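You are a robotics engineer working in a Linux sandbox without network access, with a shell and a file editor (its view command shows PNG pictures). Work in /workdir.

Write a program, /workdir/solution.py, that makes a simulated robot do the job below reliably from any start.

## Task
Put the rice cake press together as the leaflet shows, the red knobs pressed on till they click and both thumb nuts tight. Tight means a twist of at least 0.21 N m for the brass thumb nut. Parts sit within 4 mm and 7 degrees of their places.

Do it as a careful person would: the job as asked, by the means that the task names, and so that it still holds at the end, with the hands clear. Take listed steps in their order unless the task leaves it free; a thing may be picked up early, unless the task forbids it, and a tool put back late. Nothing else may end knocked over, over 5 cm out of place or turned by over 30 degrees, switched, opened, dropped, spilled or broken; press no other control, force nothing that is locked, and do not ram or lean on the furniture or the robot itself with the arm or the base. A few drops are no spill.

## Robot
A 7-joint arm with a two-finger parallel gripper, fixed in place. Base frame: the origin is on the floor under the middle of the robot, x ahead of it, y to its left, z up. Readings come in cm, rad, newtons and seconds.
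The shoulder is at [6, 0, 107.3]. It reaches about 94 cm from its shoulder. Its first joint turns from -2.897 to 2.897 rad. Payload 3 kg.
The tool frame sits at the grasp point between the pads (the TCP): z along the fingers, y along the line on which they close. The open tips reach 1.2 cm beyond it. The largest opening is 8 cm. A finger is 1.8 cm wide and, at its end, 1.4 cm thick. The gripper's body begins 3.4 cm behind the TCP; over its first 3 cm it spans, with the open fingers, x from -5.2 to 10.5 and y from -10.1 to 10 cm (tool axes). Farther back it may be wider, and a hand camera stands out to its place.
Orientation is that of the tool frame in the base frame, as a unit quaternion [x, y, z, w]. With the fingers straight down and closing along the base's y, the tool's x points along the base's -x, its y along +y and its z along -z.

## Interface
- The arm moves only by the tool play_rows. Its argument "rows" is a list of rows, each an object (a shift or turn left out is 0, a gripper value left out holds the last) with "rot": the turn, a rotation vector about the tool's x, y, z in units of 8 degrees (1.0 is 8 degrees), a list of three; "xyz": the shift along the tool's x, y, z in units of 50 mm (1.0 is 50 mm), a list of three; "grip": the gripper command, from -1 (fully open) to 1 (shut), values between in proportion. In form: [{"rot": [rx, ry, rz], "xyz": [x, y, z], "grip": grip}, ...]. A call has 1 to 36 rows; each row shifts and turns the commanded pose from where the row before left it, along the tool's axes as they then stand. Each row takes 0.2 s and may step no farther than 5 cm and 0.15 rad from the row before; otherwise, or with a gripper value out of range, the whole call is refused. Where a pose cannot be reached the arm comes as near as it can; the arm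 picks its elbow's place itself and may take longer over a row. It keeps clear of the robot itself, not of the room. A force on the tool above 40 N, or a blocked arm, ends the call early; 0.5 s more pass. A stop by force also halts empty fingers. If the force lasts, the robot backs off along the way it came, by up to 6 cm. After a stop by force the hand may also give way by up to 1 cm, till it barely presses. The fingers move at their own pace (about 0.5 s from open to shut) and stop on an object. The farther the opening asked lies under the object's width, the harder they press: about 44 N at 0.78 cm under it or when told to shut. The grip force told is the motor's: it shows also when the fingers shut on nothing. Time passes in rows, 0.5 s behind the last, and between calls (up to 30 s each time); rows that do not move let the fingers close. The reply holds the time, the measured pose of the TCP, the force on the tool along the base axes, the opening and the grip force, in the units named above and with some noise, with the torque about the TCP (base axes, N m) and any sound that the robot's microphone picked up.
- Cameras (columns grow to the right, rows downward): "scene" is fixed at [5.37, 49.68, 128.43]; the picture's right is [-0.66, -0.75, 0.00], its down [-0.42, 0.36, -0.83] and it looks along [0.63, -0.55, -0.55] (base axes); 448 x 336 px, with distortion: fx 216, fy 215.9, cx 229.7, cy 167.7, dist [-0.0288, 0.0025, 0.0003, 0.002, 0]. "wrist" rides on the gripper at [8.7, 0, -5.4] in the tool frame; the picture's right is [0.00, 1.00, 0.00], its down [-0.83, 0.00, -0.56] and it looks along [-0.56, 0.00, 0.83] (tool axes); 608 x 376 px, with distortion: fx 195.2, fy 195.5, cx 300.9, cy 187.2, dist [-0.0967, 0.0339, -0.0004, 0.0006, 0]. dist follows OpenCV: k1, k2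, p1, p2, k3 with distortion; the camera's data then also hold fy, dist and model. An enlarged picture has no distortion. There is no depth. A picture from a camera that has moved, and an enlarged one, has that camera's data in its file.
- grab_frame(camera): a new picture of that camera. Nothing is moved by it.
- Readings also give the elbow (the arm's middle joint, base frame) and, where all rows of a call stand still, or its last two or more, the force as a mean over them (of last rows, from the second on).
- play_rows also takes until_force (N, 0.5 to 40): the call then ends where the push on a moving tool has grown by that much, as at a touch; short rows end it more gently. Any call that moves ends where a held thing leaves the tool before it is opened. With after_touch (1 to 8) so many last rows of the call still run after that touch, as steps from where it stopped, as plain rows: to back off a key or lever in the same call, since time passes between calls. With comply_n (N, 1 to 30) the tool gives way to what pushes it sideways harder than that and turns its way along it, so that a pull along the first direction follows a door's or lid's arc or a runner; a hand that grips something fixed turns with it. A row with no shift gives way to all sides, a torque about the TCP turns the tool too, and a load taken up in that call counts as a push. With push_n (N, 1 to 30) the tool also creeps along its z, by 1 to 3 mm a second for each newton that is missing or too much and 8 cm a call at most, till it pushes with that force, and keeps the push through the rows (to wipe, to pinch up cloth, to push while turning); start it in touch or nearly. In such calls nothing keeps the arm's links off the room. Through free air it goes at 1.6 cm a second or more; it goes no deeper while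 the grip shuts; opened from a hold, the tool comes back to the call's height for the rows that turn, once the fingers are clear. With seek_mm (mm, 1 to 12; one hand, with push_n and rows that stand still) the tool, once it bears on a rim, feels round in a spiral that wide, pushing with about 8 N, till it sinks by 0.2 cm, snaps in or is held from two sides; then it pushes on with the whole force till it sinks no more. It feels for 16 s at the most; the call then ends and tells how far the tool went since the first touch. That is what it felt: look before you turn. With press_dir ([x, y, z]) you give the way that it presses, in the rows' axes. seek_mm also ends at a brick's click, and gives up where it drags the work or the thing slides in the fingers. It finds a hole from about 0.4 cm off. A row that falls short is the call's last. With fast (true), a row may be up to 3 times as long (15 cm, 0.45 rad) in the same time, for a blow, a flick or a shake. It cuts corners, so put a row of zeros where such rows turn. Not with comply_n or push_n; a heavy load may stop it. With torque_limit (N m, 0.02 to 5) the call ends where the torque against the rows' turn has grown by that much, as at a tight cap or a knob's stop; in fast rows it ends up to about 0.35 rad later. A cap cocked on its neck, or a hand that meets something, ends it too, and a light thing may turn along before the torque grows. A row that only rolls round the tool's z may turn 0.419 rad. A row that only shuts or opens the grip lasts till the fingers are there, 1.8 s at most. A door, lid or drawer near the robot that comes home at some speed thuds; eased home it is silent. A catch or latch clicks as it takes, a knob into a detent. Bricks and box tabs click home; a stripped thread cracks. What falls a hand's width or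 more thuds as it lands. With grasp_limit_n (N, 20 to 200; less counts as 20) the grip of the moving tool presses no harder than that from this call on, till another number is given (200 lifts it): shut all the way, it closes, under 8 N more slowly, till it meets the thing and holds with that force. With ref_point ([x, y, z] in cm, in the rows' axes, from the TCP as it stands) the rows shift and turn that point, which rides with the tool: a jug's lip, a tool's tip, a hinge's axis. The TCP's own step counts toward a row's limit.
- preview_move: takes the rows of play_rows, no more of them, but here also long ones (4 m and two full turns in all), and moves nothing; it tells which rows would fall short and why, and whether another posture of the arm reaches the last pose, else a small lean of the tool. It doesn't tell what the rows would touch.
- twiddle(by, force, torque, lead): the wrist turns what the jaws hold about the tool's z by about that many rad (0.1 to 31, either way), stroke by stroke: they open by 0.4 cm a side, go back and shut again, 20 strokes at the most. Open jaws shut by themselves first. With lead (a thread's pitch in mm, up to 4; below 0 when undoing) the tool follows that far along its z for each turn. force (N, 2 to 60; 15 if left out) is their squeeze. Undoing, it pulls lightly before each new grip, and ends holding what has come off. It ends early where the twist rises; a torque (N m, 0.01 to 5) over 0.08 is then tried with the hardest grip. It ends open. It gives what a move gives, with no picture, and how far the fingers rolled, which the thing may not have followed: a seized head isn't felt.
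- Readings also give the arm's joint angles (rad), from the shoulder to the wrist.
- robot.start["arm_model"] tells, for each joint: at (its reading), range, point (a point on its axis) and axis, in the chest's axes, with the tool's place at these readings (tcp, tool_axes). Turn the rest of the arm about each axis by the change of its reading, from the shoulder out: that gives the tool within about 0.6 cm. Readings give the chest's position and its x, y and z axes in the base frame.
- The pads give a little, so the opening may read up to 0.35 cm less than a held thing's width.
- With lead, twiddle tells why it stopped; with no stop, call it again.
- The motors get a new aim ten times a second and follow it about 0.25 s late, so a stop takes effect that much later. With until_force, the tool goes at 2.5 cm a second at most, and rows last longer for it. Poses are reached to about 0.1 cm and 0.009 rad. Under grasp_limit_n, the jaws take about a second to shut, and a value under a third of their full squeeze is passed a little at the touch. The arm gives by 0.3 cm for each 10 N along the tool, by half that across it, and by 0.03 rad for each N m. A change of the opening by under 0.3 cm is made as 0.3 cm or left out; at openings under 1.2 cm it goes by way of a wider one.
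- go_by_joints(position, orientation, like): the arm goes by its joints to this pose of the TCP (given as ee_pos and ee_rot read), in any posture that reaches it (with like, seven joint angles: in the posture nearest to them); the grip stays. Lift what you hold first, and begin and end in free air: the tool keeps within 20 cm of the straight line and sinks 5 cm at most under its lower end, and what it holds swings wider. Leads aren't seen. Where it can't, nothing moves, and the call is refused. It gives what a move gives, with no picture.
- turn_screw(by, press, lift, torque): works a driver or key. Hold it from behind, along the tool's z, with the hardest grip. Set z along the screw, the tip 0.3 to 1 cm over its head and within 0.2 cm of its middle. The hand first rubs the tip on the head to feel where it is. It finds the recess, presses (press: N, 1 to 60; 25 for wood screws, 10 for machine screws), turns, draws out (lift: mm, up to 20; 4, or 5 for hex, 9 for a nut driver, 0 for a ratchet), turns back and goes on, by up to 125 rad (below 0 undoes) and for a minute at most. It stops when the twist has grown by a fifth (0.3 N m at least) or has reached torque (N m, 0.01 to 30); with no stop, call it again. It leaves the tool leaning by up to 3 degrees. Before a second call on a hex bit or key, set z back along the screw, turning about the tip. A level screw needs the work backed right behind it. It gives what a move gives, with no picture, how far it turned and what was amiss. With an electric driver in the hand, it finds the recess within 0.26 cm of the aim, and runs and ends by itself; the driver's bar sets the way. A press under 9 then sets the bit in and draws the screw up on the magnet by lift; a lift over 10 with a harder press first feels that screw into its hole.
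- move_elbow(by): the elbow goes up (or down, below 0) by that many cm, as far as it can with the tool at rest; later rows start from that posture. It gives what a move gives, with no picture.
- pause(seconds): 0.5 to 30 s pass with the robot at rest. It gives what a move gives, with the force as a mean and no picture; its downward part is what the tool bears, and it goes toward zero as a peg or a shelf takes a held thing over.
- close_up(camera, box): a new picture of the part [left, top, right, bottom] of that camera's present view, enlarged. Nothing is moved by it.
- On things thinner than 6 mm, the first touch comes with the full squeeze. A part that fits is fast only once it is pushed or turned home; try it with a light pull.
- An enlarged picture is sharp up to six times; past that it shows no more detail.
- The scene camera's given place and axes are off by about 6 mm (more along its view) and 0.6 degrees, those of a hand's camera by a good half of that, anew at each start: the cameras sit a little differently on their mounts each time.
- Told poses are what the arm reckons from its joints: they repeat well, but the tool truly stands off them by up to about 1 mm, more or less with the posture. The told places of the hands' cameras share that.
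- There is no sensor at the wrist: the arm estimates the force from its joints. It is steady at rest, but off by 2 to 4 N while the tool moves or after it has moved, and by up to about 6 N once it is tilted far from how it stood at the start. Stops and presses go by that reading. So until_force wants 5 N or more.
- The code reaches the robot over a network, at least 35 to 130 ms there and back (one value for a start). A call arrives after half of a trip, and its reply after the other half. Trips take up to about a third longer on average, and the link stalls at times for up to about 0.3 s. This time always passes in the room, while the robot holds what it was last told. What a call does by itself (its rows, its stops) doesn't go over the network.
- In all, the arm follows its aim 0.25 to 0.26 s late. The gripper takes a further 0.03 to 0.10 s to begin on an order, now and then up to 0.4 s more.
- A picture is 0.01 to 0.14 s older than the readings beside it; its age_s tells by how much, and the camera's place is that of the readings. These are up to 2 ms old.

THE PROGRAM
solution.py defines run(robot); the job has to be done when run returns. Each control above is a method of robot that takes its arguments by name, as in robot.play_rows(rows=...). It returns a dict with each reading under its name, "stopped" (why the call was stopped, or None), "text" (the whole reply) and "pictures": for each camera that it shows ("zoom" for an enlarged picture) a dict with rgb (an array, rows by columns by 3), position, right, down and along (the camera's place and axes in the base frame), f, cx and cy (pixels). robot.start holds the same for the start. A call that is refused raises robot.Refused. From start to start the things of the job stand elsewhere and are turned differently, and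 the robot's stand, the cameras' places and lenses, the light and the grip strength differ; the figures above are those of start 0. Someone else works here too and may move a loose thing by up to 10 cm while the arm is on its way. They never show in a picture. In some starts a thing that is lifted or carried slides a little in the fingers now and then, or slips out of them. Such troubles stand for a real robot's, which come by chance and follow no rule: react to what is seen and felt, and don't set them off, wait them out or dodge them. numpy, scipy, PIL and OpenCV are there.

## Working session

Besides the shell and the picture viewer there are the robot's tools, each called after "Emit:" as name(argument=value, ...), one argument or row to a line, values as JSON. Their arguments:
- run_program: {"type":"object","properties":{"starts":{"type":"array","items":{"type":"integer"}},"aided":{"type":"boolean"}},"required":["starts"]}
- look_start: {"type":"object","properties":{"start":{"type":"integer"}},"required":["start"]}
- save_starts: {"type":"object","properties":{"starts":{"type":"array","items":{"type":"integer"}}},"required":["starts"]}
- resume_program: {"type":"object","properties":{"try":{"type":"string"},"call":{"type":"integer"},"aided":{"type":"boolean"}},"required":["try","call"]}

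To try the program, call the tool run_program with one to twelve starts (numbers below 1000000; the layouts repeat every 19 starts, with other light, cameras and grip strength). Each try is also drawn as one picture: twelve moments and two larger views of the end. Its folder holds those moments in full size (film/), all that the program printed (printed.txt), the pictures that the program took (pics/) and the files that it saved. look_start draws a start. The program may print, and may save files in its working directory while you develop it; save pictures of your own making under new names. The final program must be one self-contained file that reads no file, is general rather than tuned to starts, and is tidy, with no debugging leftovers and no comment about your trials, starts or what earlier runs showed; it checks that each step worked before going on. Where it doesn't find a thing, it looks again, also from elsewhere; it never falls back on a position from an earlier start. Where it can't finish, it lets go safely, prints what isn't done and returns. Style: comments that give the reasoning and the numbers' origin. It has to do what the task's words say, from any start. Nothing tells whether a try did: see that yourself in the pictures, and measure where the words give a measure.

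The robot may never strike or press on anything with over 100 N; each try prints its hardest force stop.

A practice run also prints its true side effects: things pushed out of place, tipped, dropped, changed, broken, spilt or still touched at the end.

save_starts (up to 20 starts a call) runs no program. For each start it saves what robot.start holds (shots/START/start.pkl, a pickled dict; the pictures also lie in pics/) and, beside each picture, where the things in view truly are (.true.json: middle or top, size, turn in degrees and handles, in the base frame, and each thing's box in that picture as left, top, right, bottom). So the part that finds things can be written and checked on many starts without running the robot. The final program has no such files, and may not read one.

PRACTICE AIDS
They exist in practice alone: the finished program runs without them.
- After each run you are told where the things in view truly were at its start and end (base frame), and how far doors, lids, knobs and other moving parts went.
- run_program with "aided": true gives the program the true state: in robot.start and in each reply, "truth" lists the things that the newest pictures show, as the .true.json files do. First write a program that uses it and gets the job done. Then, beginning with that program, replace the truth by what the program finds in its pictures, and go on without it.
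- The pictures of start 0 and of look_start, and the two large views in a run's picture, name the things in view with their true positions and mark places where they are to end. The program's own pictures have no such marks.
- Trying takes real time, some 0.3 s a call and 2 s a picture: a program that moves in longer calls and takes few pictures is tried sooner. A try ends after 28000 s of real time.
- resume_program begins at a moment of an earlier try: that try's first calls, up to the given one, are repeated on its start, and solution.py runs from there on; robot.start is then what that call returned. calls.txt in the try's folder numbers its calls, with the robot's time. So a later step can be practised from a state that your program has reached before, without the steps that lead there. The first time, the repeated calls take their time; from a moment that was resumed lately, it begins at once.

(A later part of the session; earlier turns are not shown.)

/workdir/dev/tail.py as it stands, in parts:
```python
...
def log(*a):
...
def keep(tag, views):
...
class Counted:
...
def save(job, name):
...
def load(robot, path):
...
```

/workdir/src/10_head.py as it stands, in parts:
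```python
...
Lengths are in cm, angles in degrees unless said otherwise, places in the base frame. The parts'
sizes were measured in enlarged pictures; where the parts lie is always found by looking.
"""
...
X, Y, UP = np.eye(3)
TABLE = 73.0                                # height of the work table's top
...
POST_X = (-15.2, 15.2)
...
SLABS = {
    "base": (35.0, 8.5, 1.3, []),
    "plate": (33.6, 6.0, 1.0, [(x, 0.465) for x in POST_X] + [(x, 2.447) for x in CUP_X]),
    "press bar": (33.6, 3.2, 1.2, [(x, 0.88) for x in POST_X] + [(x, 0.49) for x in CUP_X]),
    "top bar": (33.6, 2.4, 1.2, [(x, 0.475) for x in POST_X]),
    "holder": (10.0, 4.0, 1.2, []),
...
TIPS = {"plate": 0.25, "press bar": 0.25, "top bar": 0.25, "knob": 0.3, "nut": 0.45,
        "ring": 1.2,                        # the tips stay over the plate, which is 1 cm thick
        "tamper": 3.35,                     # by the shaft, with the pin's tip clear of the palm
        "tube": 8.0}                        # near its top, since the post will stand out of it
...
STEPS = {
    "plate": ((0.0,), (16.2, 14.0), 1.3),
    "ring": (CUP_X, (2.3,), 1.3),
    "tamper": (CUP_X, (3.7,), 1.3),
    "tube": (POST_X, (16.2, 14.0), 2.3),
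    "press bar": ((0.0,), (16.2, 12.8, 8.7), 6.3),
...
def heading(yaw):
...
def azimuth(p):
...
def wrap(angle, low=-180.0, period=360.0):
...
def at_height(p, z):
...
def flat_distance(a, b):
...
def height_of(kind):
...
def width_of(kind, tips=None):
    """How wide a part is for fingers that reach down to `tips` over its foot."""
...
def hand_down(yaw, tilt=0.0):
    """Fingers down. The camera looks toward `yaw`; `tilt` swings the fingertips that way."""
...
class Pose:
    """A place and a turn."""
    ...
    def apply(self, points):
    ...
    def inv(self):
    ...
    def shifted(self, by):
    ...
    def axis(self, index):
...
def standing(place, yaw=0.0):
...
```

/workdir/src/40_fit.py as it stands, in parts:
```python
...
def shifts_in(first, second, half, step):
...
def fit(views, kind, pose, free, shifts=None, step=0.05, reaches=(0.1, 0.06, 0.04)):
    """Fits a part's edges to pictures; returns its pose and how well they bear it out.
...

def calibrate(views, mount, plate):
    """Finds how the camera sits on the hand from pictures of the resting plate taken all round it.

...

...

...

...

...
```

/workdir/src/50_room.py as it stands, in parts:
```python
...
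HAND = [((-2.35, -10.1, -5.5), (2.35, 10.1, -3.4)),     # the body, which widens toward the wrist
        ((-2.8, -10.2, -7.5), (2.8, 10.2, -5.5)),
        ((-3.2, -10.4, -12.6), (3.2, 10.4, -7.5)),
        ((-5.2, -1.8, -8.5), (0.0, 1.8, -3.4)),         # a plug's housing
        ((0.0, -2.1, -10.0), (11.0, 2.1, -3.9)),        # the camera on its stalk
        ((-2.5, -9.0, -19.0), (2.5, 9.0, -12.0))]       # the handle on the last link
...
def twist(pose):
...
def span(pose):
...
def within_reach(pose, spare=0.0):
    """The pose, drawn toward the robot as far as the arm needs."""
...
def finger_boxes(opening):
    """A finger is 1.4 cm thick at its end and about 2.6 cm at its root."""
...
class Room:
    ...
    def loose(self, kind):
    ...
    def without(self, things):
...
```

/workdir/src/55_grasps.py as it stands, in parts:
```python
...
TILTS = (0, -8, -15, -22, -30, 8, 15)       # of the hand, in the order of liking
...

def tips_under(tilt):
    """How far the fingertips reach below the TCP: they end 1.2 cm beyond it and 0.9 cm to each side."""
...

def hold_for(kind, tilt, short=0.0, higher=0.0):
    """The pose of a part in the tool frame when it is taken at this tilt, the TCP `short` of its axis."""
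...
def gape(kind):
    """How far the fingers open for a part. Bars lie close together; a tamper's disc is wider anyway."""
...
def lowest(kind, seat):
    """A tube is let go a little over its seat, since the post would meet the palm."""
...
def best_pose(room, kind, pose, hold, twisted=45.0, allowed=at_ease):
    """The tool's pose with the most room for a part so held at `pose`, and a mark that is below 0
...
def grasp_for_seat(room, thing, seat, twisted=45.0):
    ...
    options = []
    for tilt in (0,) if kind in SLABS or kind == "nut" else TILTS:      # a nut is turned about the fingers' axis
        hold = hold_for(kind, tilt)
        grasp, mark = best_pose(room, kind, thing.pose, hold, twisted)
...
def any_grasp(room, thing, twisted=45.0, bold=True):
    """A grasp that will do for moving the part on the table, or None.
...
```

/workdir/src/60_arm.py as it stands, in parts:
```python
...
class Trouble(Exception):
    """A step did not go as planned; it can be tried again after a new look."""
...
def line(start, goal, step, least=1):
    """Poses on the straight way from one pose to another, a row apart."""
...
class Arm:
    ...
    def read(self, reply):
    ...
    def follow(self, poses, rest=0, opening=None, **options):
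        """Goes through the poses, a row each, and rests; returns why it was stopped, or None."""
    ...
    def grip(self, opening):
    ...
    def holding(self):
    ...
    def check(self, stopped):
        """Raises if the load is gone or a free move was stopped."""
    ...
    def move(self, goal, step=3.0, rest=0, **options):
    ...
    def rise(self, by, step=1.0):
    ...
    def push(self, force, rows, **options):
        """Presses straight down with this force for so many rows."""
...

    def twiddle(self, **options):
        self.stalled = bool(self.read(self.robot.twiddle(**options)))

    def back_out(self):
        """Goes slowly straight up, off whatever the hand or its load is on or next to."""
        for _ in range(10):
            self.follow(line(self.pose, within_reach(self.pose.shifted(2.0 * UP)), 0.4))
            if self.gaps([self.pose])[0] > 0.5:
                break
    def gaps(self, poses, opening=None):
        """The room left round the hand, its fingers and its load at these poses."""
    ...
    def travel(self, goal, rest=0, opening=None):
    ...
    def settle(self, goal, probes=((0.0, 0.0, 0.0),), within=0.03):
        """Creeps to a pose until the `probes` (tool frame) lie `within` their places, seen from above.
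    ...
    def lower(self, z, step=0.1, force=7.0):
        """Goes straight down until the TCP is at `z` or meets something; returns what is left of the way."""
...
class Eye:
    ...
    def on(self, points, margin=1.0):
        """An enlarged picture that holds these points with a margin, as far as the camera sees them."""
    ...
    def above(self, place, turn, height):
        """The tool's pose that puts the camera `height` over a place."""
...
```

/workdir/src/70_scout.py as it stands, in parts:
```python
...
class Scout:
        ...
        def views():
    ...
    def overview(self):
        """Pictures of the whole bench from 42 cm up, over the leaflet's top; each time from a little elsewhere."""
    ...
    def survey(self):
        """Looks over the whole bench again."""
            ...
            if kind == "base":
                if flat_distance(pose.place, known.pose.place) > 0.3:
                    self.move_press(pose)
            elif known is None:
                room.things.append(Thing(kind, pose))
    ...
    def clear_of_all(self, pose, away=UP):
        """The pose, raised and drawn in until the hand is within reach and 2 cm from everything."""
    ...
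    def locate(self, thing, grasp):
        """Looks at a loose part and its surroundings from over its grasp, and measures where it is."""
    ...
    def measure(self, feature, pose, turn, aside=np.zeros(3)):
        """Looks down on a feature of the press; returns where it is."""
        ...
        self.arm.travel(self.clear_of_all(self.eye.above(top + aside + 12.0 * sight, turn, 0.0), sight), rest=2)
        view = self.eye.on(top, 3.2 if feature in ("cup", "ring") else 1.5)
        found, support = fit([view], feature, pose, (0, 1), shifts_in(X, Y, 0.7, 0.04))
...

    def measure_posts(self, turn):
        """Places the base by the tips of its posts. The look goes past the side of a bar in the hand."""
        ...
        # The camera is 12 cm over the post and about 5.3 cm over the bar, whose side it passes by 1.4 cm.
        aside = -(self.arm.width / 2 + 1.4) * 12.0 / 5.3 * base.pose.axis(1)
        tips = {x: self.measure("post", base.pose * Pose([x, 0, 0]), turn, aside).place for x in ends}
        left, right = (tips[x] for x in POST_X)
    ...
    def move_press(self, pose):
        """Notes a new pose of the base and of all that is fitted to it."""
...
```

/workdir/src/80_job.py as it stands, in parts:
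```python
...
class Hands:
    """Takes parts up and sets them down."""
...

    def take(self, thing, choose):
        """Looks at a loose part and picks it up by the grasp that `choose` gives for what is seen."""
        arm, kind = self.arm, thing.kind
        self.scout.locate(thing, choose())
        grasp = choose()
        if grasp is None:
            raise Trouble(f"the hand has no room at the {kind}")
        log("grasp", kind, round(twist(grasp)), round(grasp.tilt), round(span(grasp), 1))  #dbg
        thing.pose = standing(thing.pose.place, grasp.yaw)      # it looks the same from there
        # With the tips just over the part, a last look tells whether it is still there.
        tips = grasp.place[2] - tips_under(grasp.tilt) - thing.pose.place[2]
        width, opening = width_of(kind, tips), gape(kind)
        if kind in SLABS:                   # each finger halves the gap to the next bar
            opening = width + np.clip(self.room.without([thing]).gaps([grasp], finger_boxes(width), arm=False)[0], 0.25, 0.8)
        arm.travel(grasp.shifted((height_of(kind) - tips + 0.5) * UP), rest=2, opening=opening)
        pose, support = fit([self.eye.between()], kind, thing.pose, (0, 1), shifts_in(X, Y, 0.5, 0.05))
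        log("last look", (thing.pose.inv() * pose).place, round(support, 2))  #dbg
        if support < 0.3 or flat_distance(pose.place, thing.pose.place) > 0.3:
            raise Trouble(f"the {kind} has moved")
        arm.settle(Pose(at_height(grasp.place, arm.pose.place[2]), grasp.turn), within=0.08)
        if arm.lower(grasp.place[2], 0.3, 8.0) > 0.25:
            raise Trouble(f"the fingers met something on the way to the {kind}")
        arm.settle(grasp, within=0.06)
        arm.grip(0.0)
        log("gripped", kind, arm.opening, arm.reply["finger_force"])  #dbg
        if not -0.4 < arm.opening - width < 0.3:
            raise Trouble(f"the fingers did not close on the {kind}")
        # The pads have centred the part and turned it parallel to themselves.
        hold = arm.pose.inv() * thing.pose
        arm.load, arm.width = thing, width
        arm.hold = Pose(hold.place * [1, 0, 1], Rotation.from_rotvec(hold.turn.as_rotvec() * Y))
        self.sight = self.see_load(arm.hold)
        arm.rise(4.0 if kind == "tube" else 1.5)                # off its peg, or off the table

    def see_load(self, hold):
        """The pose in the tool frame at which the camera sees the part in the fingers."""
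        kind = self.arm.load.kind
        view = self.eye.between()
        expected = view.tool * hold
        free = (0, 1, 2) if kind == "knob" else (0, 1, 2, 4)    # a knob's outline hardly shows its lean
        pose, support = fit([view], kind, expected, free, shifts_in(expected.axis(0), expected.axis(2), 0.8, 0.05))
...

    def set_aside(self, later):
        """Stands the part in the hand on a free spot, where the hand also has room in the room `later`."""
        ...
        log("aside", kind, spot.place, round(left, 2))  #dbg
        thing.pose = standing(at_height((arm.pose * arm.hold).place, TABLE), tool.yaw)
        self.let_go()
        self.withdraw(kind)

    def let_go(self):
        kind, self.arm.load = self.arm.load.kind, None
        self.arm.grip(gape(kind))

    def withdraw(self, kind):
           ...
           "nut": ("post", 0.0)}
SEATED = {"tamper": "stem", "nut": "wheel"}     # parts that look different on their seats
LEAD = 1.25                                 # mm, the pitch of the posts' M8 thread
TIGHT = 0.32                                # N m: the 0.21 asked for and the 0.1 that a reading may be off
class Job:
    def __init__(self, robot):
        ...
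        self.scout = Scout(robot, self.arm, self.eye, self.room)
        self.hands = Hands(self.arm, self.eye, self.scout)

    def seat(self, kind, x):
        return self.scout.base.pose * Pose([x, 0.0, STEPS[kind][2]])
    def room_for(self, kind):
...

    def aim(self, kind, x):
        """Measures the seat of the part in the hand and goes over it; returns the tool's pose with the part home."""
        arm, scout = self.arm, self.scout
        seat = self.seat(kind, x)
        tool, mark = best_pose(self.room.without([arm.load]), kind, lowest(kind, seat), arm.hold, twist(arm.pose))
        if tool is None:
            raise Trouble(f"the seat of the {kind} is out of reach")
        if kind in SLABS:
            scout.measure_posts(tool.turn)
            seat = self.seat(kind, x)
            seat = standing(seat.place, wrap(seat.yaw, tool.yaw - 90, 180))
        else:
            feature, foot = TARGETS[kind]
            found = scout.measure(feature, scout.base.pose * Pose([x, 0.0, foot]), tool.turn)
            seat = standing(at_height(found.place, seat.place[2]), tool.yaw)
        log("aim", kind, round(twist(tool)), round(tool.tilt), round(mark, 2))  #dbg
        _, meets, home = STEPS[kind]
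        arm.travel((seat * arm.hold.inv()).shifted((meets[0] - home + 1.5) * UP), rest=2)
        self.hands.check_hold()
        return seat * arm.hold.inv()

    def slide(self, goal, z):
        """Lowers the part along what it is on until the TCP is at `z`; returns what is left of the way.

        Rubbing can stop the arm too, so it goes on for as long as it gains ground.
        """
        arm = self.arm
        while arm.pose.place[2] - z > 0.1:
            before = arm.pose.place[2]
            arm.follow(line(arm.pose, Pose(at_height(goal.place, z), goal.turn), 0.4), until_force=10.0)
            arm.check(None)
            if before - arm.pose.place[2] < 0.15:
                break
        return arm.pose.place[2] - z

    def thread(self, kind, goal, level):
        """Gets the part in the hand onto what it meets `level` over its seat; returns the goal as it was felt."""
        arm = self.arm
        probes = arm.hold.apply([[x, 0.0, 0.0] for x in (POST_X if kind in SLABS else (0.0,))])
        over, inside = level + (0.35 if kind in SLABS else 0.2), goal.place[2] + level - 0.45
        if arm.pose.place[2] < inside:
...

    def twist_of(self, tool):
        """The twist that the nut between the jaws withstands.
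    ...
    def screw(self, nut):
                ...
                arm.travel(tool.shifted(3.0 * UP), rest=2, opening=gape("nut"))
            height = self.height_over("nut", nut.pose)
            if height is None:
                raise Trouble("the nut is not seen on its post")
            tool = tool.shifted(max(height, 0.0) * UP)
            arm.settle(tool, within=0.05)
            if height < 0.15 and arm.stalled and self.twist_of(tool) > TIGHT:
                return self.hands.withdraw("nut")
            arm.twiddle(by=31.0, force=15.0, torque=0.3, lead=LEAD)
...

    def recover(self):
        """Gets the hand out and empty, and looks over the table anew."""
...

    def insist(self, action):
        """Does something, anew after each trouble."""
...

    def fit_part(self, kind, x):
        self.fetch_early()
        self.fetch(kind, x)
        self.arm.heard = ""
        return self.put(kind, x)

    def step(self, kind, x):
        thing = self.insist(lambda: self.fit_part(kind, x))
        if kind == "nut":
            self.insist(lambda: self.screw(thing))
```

```bash
cd /workdir; python3 - <<'E'
def sub(f, a, b, n=1):
    s=open(f).read(); assert s.count(a)>=1, (f,a); open(f,'w').write(s.replace(a,b) if n==0 else s.replace(a,b,n))
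def between(f, a, b, new):
    s=open(f).read(); i=s.index(a); j=s.index(b,i) if b else len(s); open(f,'w').write(s[:i]+new+s[j:])

sub('src/60_arm.py','''    def twiddle(self, **options):''','''    def stir(self, radius, by):
        """Sinks by so much while it goes round three times at this radius; takes back what it could not sink."""
        start = self.pose
        self.follow([start.shifted(radius * min(5 * f, 1.0, 12 * (1 - f)) * heading(1080 * f) - by * f * UP)
                     for f in np.arange(1, 35) / 34], rest=2)
        self.check(None)
        held = self.pose.place[2] - start.place[2] + by
        if held > 0.15:
            self.rise(held)

    def twiddle(self, **options):''')

between('src/70_scout.py','        view = self.eye.on(top, 3.2 if','    def measure_posts','''        view = self.eye.on(top, 3.6 if feature in ("cup", "ring") else 1.9)
        # A wide search may be drawn down a post's shank, so a narrow one is made as well.
        found, support = max((fit([view], feature, pose, (0, 1), shifts_in(X, Y, half, 0.04)) for half in (0.2, 0.5, 1.2)),
                             key=lambda found: found[1])
        log("measured", feature, found.place, (found.place - pose.place)[:2], round(support, 2), "from", (view.place - top).round(1))  #dbg
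        if support < (0.3 if feature == "cup" else 0.5):    # a cup is many-sided, so a circle fits it less
            raise Trouble(f"a {feature} of the press is not where it was")
        return found

''')
sub('src/70_scout.py','''        aside = -(self.arm.width / 2 + 1.4) * 12.0 / 5.3 * base.pose.axis(1)
''','''        aside = -(self.arm.width / 2 + 1.4) * 12.0 / 5.3 * base.pose.axis(1) * (self.arm.load is not None)
''')
sub('src/70_scout.py','''                if flat_distance(pose.place, known.pose.place) > 0.3:
                    self.move_press(pose)
''','''                if np.abs(pose.apply(POSTS) - known.pose.apply(POSTS)).max() > 0.8:
                    self.move_press(pose)
                    self.measure_posts(hand_down(wrap(pose.yaw, azimuth(pose.place) - 45, 180), -15))
''')
sub('src/10_head.py','''CUP_X = ''','''POSTS = np.outer(POST_X, X)
CUP_X = ''')

between('src/80_job.py','    def take(self, thing, choose):','    def set_aside','''    def take(self, thing, choose):
        """Looks at a loose part and picks it up by the grasp that `choose` gives for what is seen."""
        arm, kind = self.arm, thing.kind
        planned, before = choose(), thing.pose.place
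        self.scout.locate(thing, planned)
        grasp = choose()
        if grasp is None:
            # Where there was only just room, a millimetre of the closer look decides it the other way.
            if flat_distance(thing.pose.place, before) > 0.3:
                raise Trouble(f"the hand has no room at the {kind}")
            grasp = planned.shifted(thing.pose.place - before)
        log("grasp", kind, round(twist(grasp)), round(grasp.tilt), round(span(grasp), 1))  #dbg
        thing.pose = standing(thing.pose.place, grasp.yaw)      # it looks the same from there
        self.close_on(thing, grasp)
        arm.rise(4.0 if kind == "tube" else 1.5)                # off its peg, or off the table

    def close_on(self, thing, grasp):
        """Comes down on a part and grips it."""
        arm, kind = self.arm, thing.kind
        # With the tips just over the part, a last look tells whether it is still there.
        tips = grasp.place[2] - tips_under(grasp.tilt) - thing.pose.place[2]
        width, opening = width_of(kind, tips), gape(kind)
        if kind in SLABS:                   # each finger halves the gap to the next bar
            opening = width + np.clip(self.room.without([thing]).gaps([grasp], finger_boxes(width), arm=False)[0], 0.25, 0.8)
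        arm.travel(grasp.shifted((height_of(kind) - tips + 0.5) * UP), rest=2, opening=opening)
        ways = (1,) if kind in SLABS else (0, 1)                # a bar's ends are out of the picture
        shifts = shifts_in(thing.pose.axis(0) * (0 in ways), thing.pose.axis(1), 0.5, 0.05)
        pose, support = fit([self.eye.between()], kind, thing.pose, ways, shifts)
        log("last look", (thing.pose.inv() * pose).place, round(support, 2))  #dbg
        if support < 0.3 or flat_distance(pose.place, thing.pose.place) > 0.3:
            raise Trouble(f"the {kind} has moved")
        arm.settle(Pose(at_height(grasp.place, arm.pose.place[2]), grasp.turn), within=0.08)
        if arm.lower(grasp.place[2], 0.3, 8.0) > 0.25:
            raise Trouble(f"the fingers met something on the way to the {kind}")
        arm.settle(grasp, within=0.06)
        arm.grip(0.0)
        log("gripped", kind, arm.opening, arm.reply["finger_force"])  #dbg
        if not -0.4 < arm.opening - width < 0.3:
            raise Trouble(f"the fingers did not close on the {kind}")
        # The pads have centred the part and turned it parallel to themselves.
        hold = arm.pose.inv() * thing.pose
        arm.load, arm.width = thing, width
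        arm.hold = Pose(hold.place * [1, 0, 1], Rotation.from_rotvec(hold.turn.as_rotvec() * Y))
        self.sight = self.see_load(arm.hold)

    def see_load(self, hold):
        """The pose in the tool frame at which the camera sees the part in the fingers."""
        view = self.eye.between()
        expected = view.tool * hold
        pose, support = fit_upright(view, self.arm.load.kind, expected, -1.3, 0.6)
        change = expected.inv() * pose  #dbg
        log("hold", self.arm.load.kind, change.place, change.turn.as_rotvec(degrees=True)[1].round(1), round(support, 2), self.arm.opening, "SLID" * int(abs(change.place[2]) > 0.2))  #dbg
        return view.tool.inv() * pose if support > 0.3 else hold

    def check_hold(self):
        """Sees how the part has slid or pivoted in the fingers since the last look, and allows for it."""
        sight = self.see_load(self.sight)
        change = self.sight.inv() * sight
        self.arm.hold, self.sight = self.arm.hold * Pose(change.place * [1, 0, 1], change.turn), sight

''')
sub('src/40_fit.py','''def calibrate(views, mount, plate):''','''def fit_upright(view, kind, pose, low, high):
    """Fits a part that may have slid along its upright by `low` to `high`; a bar may also lean along its length."""
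    shifts = np.outer(np.arange(low, high, 0.05), pose.axis(2))
    if kind not in SLABS:
        return fit([view], kind, pose, (1, 2), shifts)
    leans = np.array([0.0, -3.0, 3.0, -7.0, 7.0])
    fits = [fit([view], kind, pose * Pose(turn=Rotation.from_rotvec(lean * Y, degrees=True)), (1, 2, 4), shifts) for lean in leans]
    return fits[int(np.argmax([support for _, support in fits] - 0.03 * np.abs(leans) ** 0.5))]


def calibrate(views, mount, plate):''')

between('src/80_job.py','    def aim(self, kind, x):','    def twist_of','''    def aim(self, kind, x):
        """Measures the seat of the part in the hand and goes over it; returns the part's pose there."""
        arm, scout = self.arm, self.scout
        seat = self.seat(kind, x)
        tool, mark = best_pose(self.room.without([arm.load]), kind, lowest(kind, seat), arm.hold, twist(arm.pose))
        if tool is None:
            raise Trouble(f"the seat of the {kind} is out of reach")
        if kind in SLABS:
            scout.measure_posts(tool.turn)
            seat = self.seat(kind, x)
            seat = standing(seat.place, wrap(seat.yaw, tool.yaw - 90, 180))
        else:
            feature, foot = TARGETS[kind]
            found = scout.measure(feature, scout.base.pose * Pose([x, 0.0, foot]), tool.turn)
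            seat = standing(at_height(found.place, seat.place[2]), tool.yaw)
        log("aim", kind, round(twist(tool)), round(tool.tilt), round(mark, 2))  #dbg
        self.hands.check_hold()
        arm.travel(self.tool_at(seat, STEPS[kind][1][0] + 1.5), rest=2)
        self.hands.check_hold()
        return seat

    def tool_at(self, seat, level):
        """The tool's pose that has its load over a seat, with its foot `level` over the table."""
        return Pose(at_height(seat.place, TABLE + level), seat.turn) * self.arm.hold.inv()

    def slide(self, z):
        """Lowers the part along what it is on until the TCP is at `z`; returns what is left of the way.

        Rubbing can stop the arm too, so it goes on for as long as it gains ground.
        """
        arm = self.arm
        while arm.pose.place[2] - z > 0.12:
            before = arm.pose.place[2]
            arm.lower(z, 0.4 if before - z > 0.7 else 0.1, 10.0)
            if before - arm.pose.place[2] < 0.1:
                break
        return arm.pose.place[2] - z

    def thread(self, seat, level):
        """Gets the part in the hand onto what it meets `level` over the table; returns whether it is on."""
        arm, kind = self.arm, self.arm.load.kind
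        ends = POSTS if kind in SLABS else np.zeros((1, 3))

        def depth():
            return TABLE + level - (arm.pose * arm.hold).apply(ends)[:, 2].max()

        if depth() > 0.25:
            return True
        over = self.tool_at(seat, level + (0.35 if kind in SLABS else 0.2))
        if self.slide(over.place[2]) < 0.3:
            arm.settle(over, arm.hold.apply(ends), 0.06 if kind in SLABS else 0.03 if kind == "ring" else 0.045)
        arm.lower(self.tool_at(seat, level - (0.6 if kind in SLABS else 0.45)).place[2], 0.07)
        if kind in SLABS:
            # An end that catches is not felt, since the bar pivots between the pads; but it is seen.
            self.hands.check_hold()
            for radius in (0.12, 0.2, 0.3):
                log("thread", kind, level, "depth", round(depth(), 2))  #dbg
                if depth() < 0.25:
                    log("STIR", radius)  #dbg
                    arm.stir(radius, 0.4)
                    self.hands.check_hold()
                else:  #dbg
                    break  #dbg
            bar = arm.pose * arm.hold
            if depth() > 0.25 and np.ptp(bar.apply(ends)[:, 2]) > 0.3:
                arm.move(standing(bar.place, bar.yaw) * arm.hold.inv(), 0.1, rest=1)
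        elif depth() < 0.25:
            log("thread", kind, level, "depth", round(depth(), 2))  #dbg
            arm.push(8.0, 3, seek_mm=3.0)
            log("SOUGHT", kind, (seat.inv() * arm.pose * arm.hold).place, (seat.inv() * arm.pose * arm.hold).turn.as_rotvec(degrees=True), round(depth(), 2))  #dbg
        return depth() > 0.25

    def lower_home(self, seat):
        """Takes the part in the hand down its guide and lets go; a nut goes only as far as its thread."""
        arm, thing = self.arm, self.arm.load
        _, meets, home = STEPS[thing.kind]
        if all(self.thread(seat, level) for level in meets):
            # It goes down as far as the hand has room, and slides what is left.
            stops = [self.tool_at(seat, home + z) for z in np.arange(0.0, 4.0, 0.2)]
            stop = stops[int(np.argmax(self.room.without([thing]).gaps(stops, HAND) > 0.35))]
            self.slide(stop.place[2] + PLAY.get(thing.kind, 0.0) + 0.4)
            left = self.slide(stop.place[2] - 0.05)
            log("home", thing.kind, round(stop.place[2] - stops[0].place[2], 2), round(left, 2), arm.reply["force"])  #dbg
            if thing.kind == "knob":
                self.press()
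            elif thing.kind not in SLABS and left > PLAY.get(thing.kind, 0.0) + 0.3:
                arm.push(8.0, 3, seek_mm=2.0)
                log("SOUGHT low", thing.kind, round(arm.pose.place[2] - stop.place[2], 2))  #dbg
        self.hands.let_go()

    def press(self):
        """Presses on the knob, harder step by step, until it clicks."""
        arm = self.arm
        for force in (10.0, 15.0, 20.0, 25.0, 30.0):
            if "snap" not in arm.heard:
                arm.push(force, 8)
                log("press", force, arm.pose.place[2], arm.reply["force"])  #dbg
        arm.push(2.0, 5)
        if "snap" not in arm.heard:         # the push ends at 30 N; the arm stops by itself at 40
            arm.lower(arm.pose.place[2] - 1.3, 0.05, 34.0)
            arm.push(2.0, 5)

    def find_on_guide(self, thing, seat):
        """Looks for a part on its seat and above it, up to where it was let go; returns its pose or None."""
        arm, kind = self.arm, thing.kind
        highest = max(thing.pose.place[2] - seat.place[2], 0.0) + 0.6
        if flat_distance(arm.pose.place, seat.place) > 1.5 or arm.pose.place[2] > thing.pose.place[2] + height_of(kind) + 3.0:
            over = seat.shifted((highest + height_of(kind) - TIPS[kind]) * UP)
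            arm.travel(self.seat_grasp(thing, over), rest=2, opening=gape(kind))
        view, seat = self.eye.between(), standing(seat.place, wrap(seat.yaw, arm.pose.yaw - 90, 180) if kind in SLABS else arm.pose.yaw)
        fits = [fit_upright(view, SEATED.get(kind, kind), seat.shifted(z * UP), -0.4, 0.9) for z in np.arange(0.0, highest, 1.2)]
        pose, support = max(fits, key=lambda found: found[1])
        log("after", kind, (seat.inv() * pose).place, round(support, 2), (seat.inv() * pose).turn.as_rotvec(degrees=True)[1].round(1))  #dbg
        return pose if support > 0.3 else None

    def seat_grasp(self, thing, pose):
        """A grasp on a part that is at this pose on its guide."""
        for tilt in tilts_for(thing.kind):
            tool, mark = best_pose(self.room.without([thing]), thing.kind, pose, hold_for(thing.kind, tilt), twist(self.arm.pose))
            if mark > 0:
                return tool
        raise Trouble(f"the hand has no room at the seat of the {thing.kind}")

    def bring_home(self, thing, seat):
        """Works a part down its guide, with a new grip each time, until it is seen on its seat."""
        arm, kind = self.arm, thing.kind
        for _ in range(4):
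            if arm.load is not None:
                self.lower_home(seat)
            pose = self.find_on_guide(thing, seat)
            if pose is None:
                self.room.things.remove(thing)
                raise Trouble(f"the {kind} is not seen on its seat")
            # The job allows 4 mm; the camera tells a height to 1.5 mm.
            if pose.place[2] - seat.place[2] < 0.22 + PLAY.get(kind, 0.0) and (kind != "knob" or "snap" in arm.heard):
                thing.pose, thing.fitted = seat, True
                return
            log("REGRIP", kind)  #dbg
            thing.pose = pose
            if kind == "tube" and pose.place[2] < lowest(kind, seat).place[2]:
                pose = lowest(kind, seat).shifted(-1.6 * UP)
            self.hands.close_on(thing, self.seat_grasp(thing, standing(pose.place, pose.yaw)))
            arm.rise(0.3, 0.1)
        raise Trouble(f"the {kind} sticks on its way down")

''')
sub('src/80_job.py','''LEAD = 1.25 ''','''PLAY = {"nut": 0.75, "knob": 0.15}              # how far over its seat a nut meets its thread, a knob its catch
LEAD = 1.25 ''')
sub('src/80_job.py','''        kind, self.arm.load = self.arm.load.kind, None
        self.arm.grip(gape(kind))
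''','''        thing, self.arm.load = self.arm.load, None
        thing.pose = self.arm.pose * self.arm.hold
        self.arm.grip(gape(thing.kind))
''')
sub('src/80_job.py','''        thing.pose = standing(at_height((arm.pose * arm.hold).place, TABLE), tool.yaw)
        self.let_go()
''','''        self.let_go()
        thing.pose = standing(at_height(thing.pose.place, TABLE), tool.yaw)
''')
sub('src/80_job.py','''            height = self.height_over("nut", nut.pose)
            if height is None:
                raise Trouble("the nut is not seen on its post")
''','''            pose = self.find_on_guide(nut, nut.pose)
            if pose is None:
                raise Trouble("the nut is not seen on its post")
            height = pose.place[2] - nut.pose.place[2]
''')
sub('src/80_job.py','return self.hands.withdraw("nut")','return')
between('src/80_job.py','    def recover(self):','    def insist','''    def on_guide(self, kind, pose):
        """Whether a part at this pose is upright over the seat that is to be filled, and low enough to be guided."""
        kind_due, x = self.due
        seat = self.seat(kind_due, x)
        return (kind == kind_due and flat_distance(pose.place, seat.place) < 0.8 and pose.axis(2)[2] > 0.95
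                and pose.place[2] < TABLE + STEPS[kind][1][0] - 0.1)

    def recover(self):
        """Gets the hand out and empty, and looks over the table anew."""
        arm, thing = self.arm, self.arm.load
        if thing is None:
            arm.grip(min(arm.opening + 1.0, 8.0))
        elif self.on_guide(thing.kind, arm.pose * arm.hold):    # pulling it back up could jam it
            self.hands.let_go()
        elif not arm.holding():
            self.room.things.remove(thing)
            arm.load = None
        arm.back_out()
        if arm.load is not None:
            self.hands.set_aside(self.room_for(thing.kind))
        if self.scout.explored:
            self.scout.survey()

''')
between('src/80_job.py','    def fit_part(self, kind, x):',None,'''    def fit_part(self, kind, x):
        """Gets a part of this kind onto the seat at `x` along the base."""
        seat = self.seat(kind, x)
        thing = next((thing for thing in self.room.loose(kind) if self.on_guide(kind, thing.pose)), None)
        if thing is None:
            self.fetch_early()
            self.fetch(kind, x)
            thing, seat, self.arm.heard = self.arm.load, self.aim(kind, x), ""
            if not self.thread(seat, STEPS[kind][1][0]):
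                raise Trouble(f"the {kind} did not go on")
        self.bring_home(thing, seat)
        return thing

    def step(self, kind, x):
        self.due = kind, x
        thing = self.insist(lambda: self.fit_part(kind, x))
        if kind == "nut":
            self.insist(lambda: self.screw(thing))
        self.arm.back_out(max(height_of(kind) - TIPS[kind] + 0.8, 2.0))
''')
sub('src/80_job.py','''        self.hands = Hands(self.arm, self.eye, self.scout)
''','''        self.hands = Hands(self.arm, self.eye, self.scout)
        self.due = None                     # the kind of part and the seat that are being worked on
''')
sub('src/60_arm.py','''    def back_out(self):
        """Goes slowly straight up, off whatever the hand or its load is on or next to."""
        for _ in range(10):
            self.follow(line(self.pose, within_reach(self.pose.shifted(2.0 * UP)), 0.4))
''','''    def back_out(self, by=2.0):
        """Goes slowly straight up, off whatever the hand or its load is on or next to."""
        for _ in range(10):
            self.follow(line(self.pose, within_reach(self.pose.shifted(by * UP)), 0.5))
''')
sub('src/55_grasps.py','''    for tilt in (0,) if kind in SLABS or kind == "nut" else TILTS:      # a nut is turned about the fingers' axis
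''','''    for tilt in tilts_for(kind):
''')
sub('src/55_grasps.py','''def tips_under(tilt):''','''def tilts_for(kind):
    """The tilts at which a part can be fitted. A nut is turned about the fingers' axis."""
    return (0,) if kind in SLABS or kind == "nut" else TILTS


def tips_under(tilt):''')
E
cat > dev/e2.py <<'E'

def run(robot):
    """drop parts on purpose to collect pictures of them"""
    robot = Counted(robot); job = Job(robot); arm, eye, scout, room = job.arm, job.eye, job.scout, job.room
    rng = np.random.default_rng(int(abs(robot.start['ee_pos'][0] * 1000 + robot.start['ee_pos'][1] * 100)))
    job.insist(scout.explore); save(job, 'plate0')
    def truths():
        return arm.reply.get('truth', [])
    seen = {}
    part = eye.part
    def part2(box):
        r = robot.close_up(camera="wrist", box=[float(b) for b in box])
        for t in r.get('truth', []): seen[(t['name'], tuple(np.round(t['centre'], 0)))] = t
        return eye.view(r["pictures"]["zoom"])
    eye.part = part2
    scout.surveys = 0; scout.overview(); before = dict(seen)
    order = [k for k in ('tube', 'tube', 'tamper', 'tamper', 'tamper', 'ring', 'ring', 'knob', 'knob', 'knob', 'nut', 'nut')] + [str(rng.choice(['top bar', 'press bar', 'plate']))]
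    for kind in order:
        try:
            things = [t for t in room.loose(kind) if any_grasp(room, t, bold=False) is not None]
            if not things: continue
            thing = things[0]
            job.hands.take(thing, lambda: any_grasp(room, thing, twist(arm.pose), bold=False))
            goal = scout.base.pose.place + rng.normal(0, 6, 3)
            goal = Pose(at_height(arm.pose.place + rng.uniform(0.1, 0.8) * (goal - arm.pose.place), 0), hand_down(arm.pose.yaw + rng.uniform(-20, 20), 0))
            z = rng.uniform(82, 96) + TIPS[kind]
            goal = scout.clear_of_all(Pose(at_height(goal.place, z), hand_down(goal.yaw, rng.uniform(-35, 10) * (kind not in SLABS))))
            arm.travel(goal, rest=1)
            log('DROP', kind, arm.pose.place)
        except Trouble as e:
            log('T', e)
        if arm.load is not None: room.things.remove(arm.load); arm.load = None
        arm.follow(line(arm.pose, arm.pose.shifted(0.5 * UP), 0.25), opening=8.0, rest=3)
        arm.follow(line(arm.pose, within_reach(arm.pose.shifted(8 * UP)), 3))
    seen.clear(); scout.surveys = 0; scout.overview(); after = dict(seen); save(job, 'dropped')
    new = [t for key, t in after.items() if not any(t['name'] == b['name'] and np.linalg.norm(np.subtract(t['centre'], b['centre'])) < 0.3 for b in before.values())]
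    pickle.dump((list(before.values()), list(after.values()), new), open('truth.pkl', 'wb'))
    for i, t in enumerate(new):
        log('NEW', i, t['name'], t['centre'], t['yaw'], t['tilt'], t['foot_top_z'])
        if t['centre'][2] < 70: continue
        place = np.array(t['centre']); out = heading(azimuth(place)); side = np.cross(UP, out); views = []
        try:
            for off in (-10 * side - 3 * out, 10 * side - 3 * out, -11 * out + 0 * side):
                arm.travel(scout.clear_of_all(eye.above(place + off, hand_down(azimuth(place) + 90, -20), 23.0)), rest=2)
                views.append(eye.on(place, 20.0 if 'bar' in t['name'] or 'plate' in t['name'] else 8.0))
            keep('close%02d' % i, views)
        except Trouble as e:
            log('T', e)
E
python3 dev/build.py exp=e2
```

```text
(no output)
```

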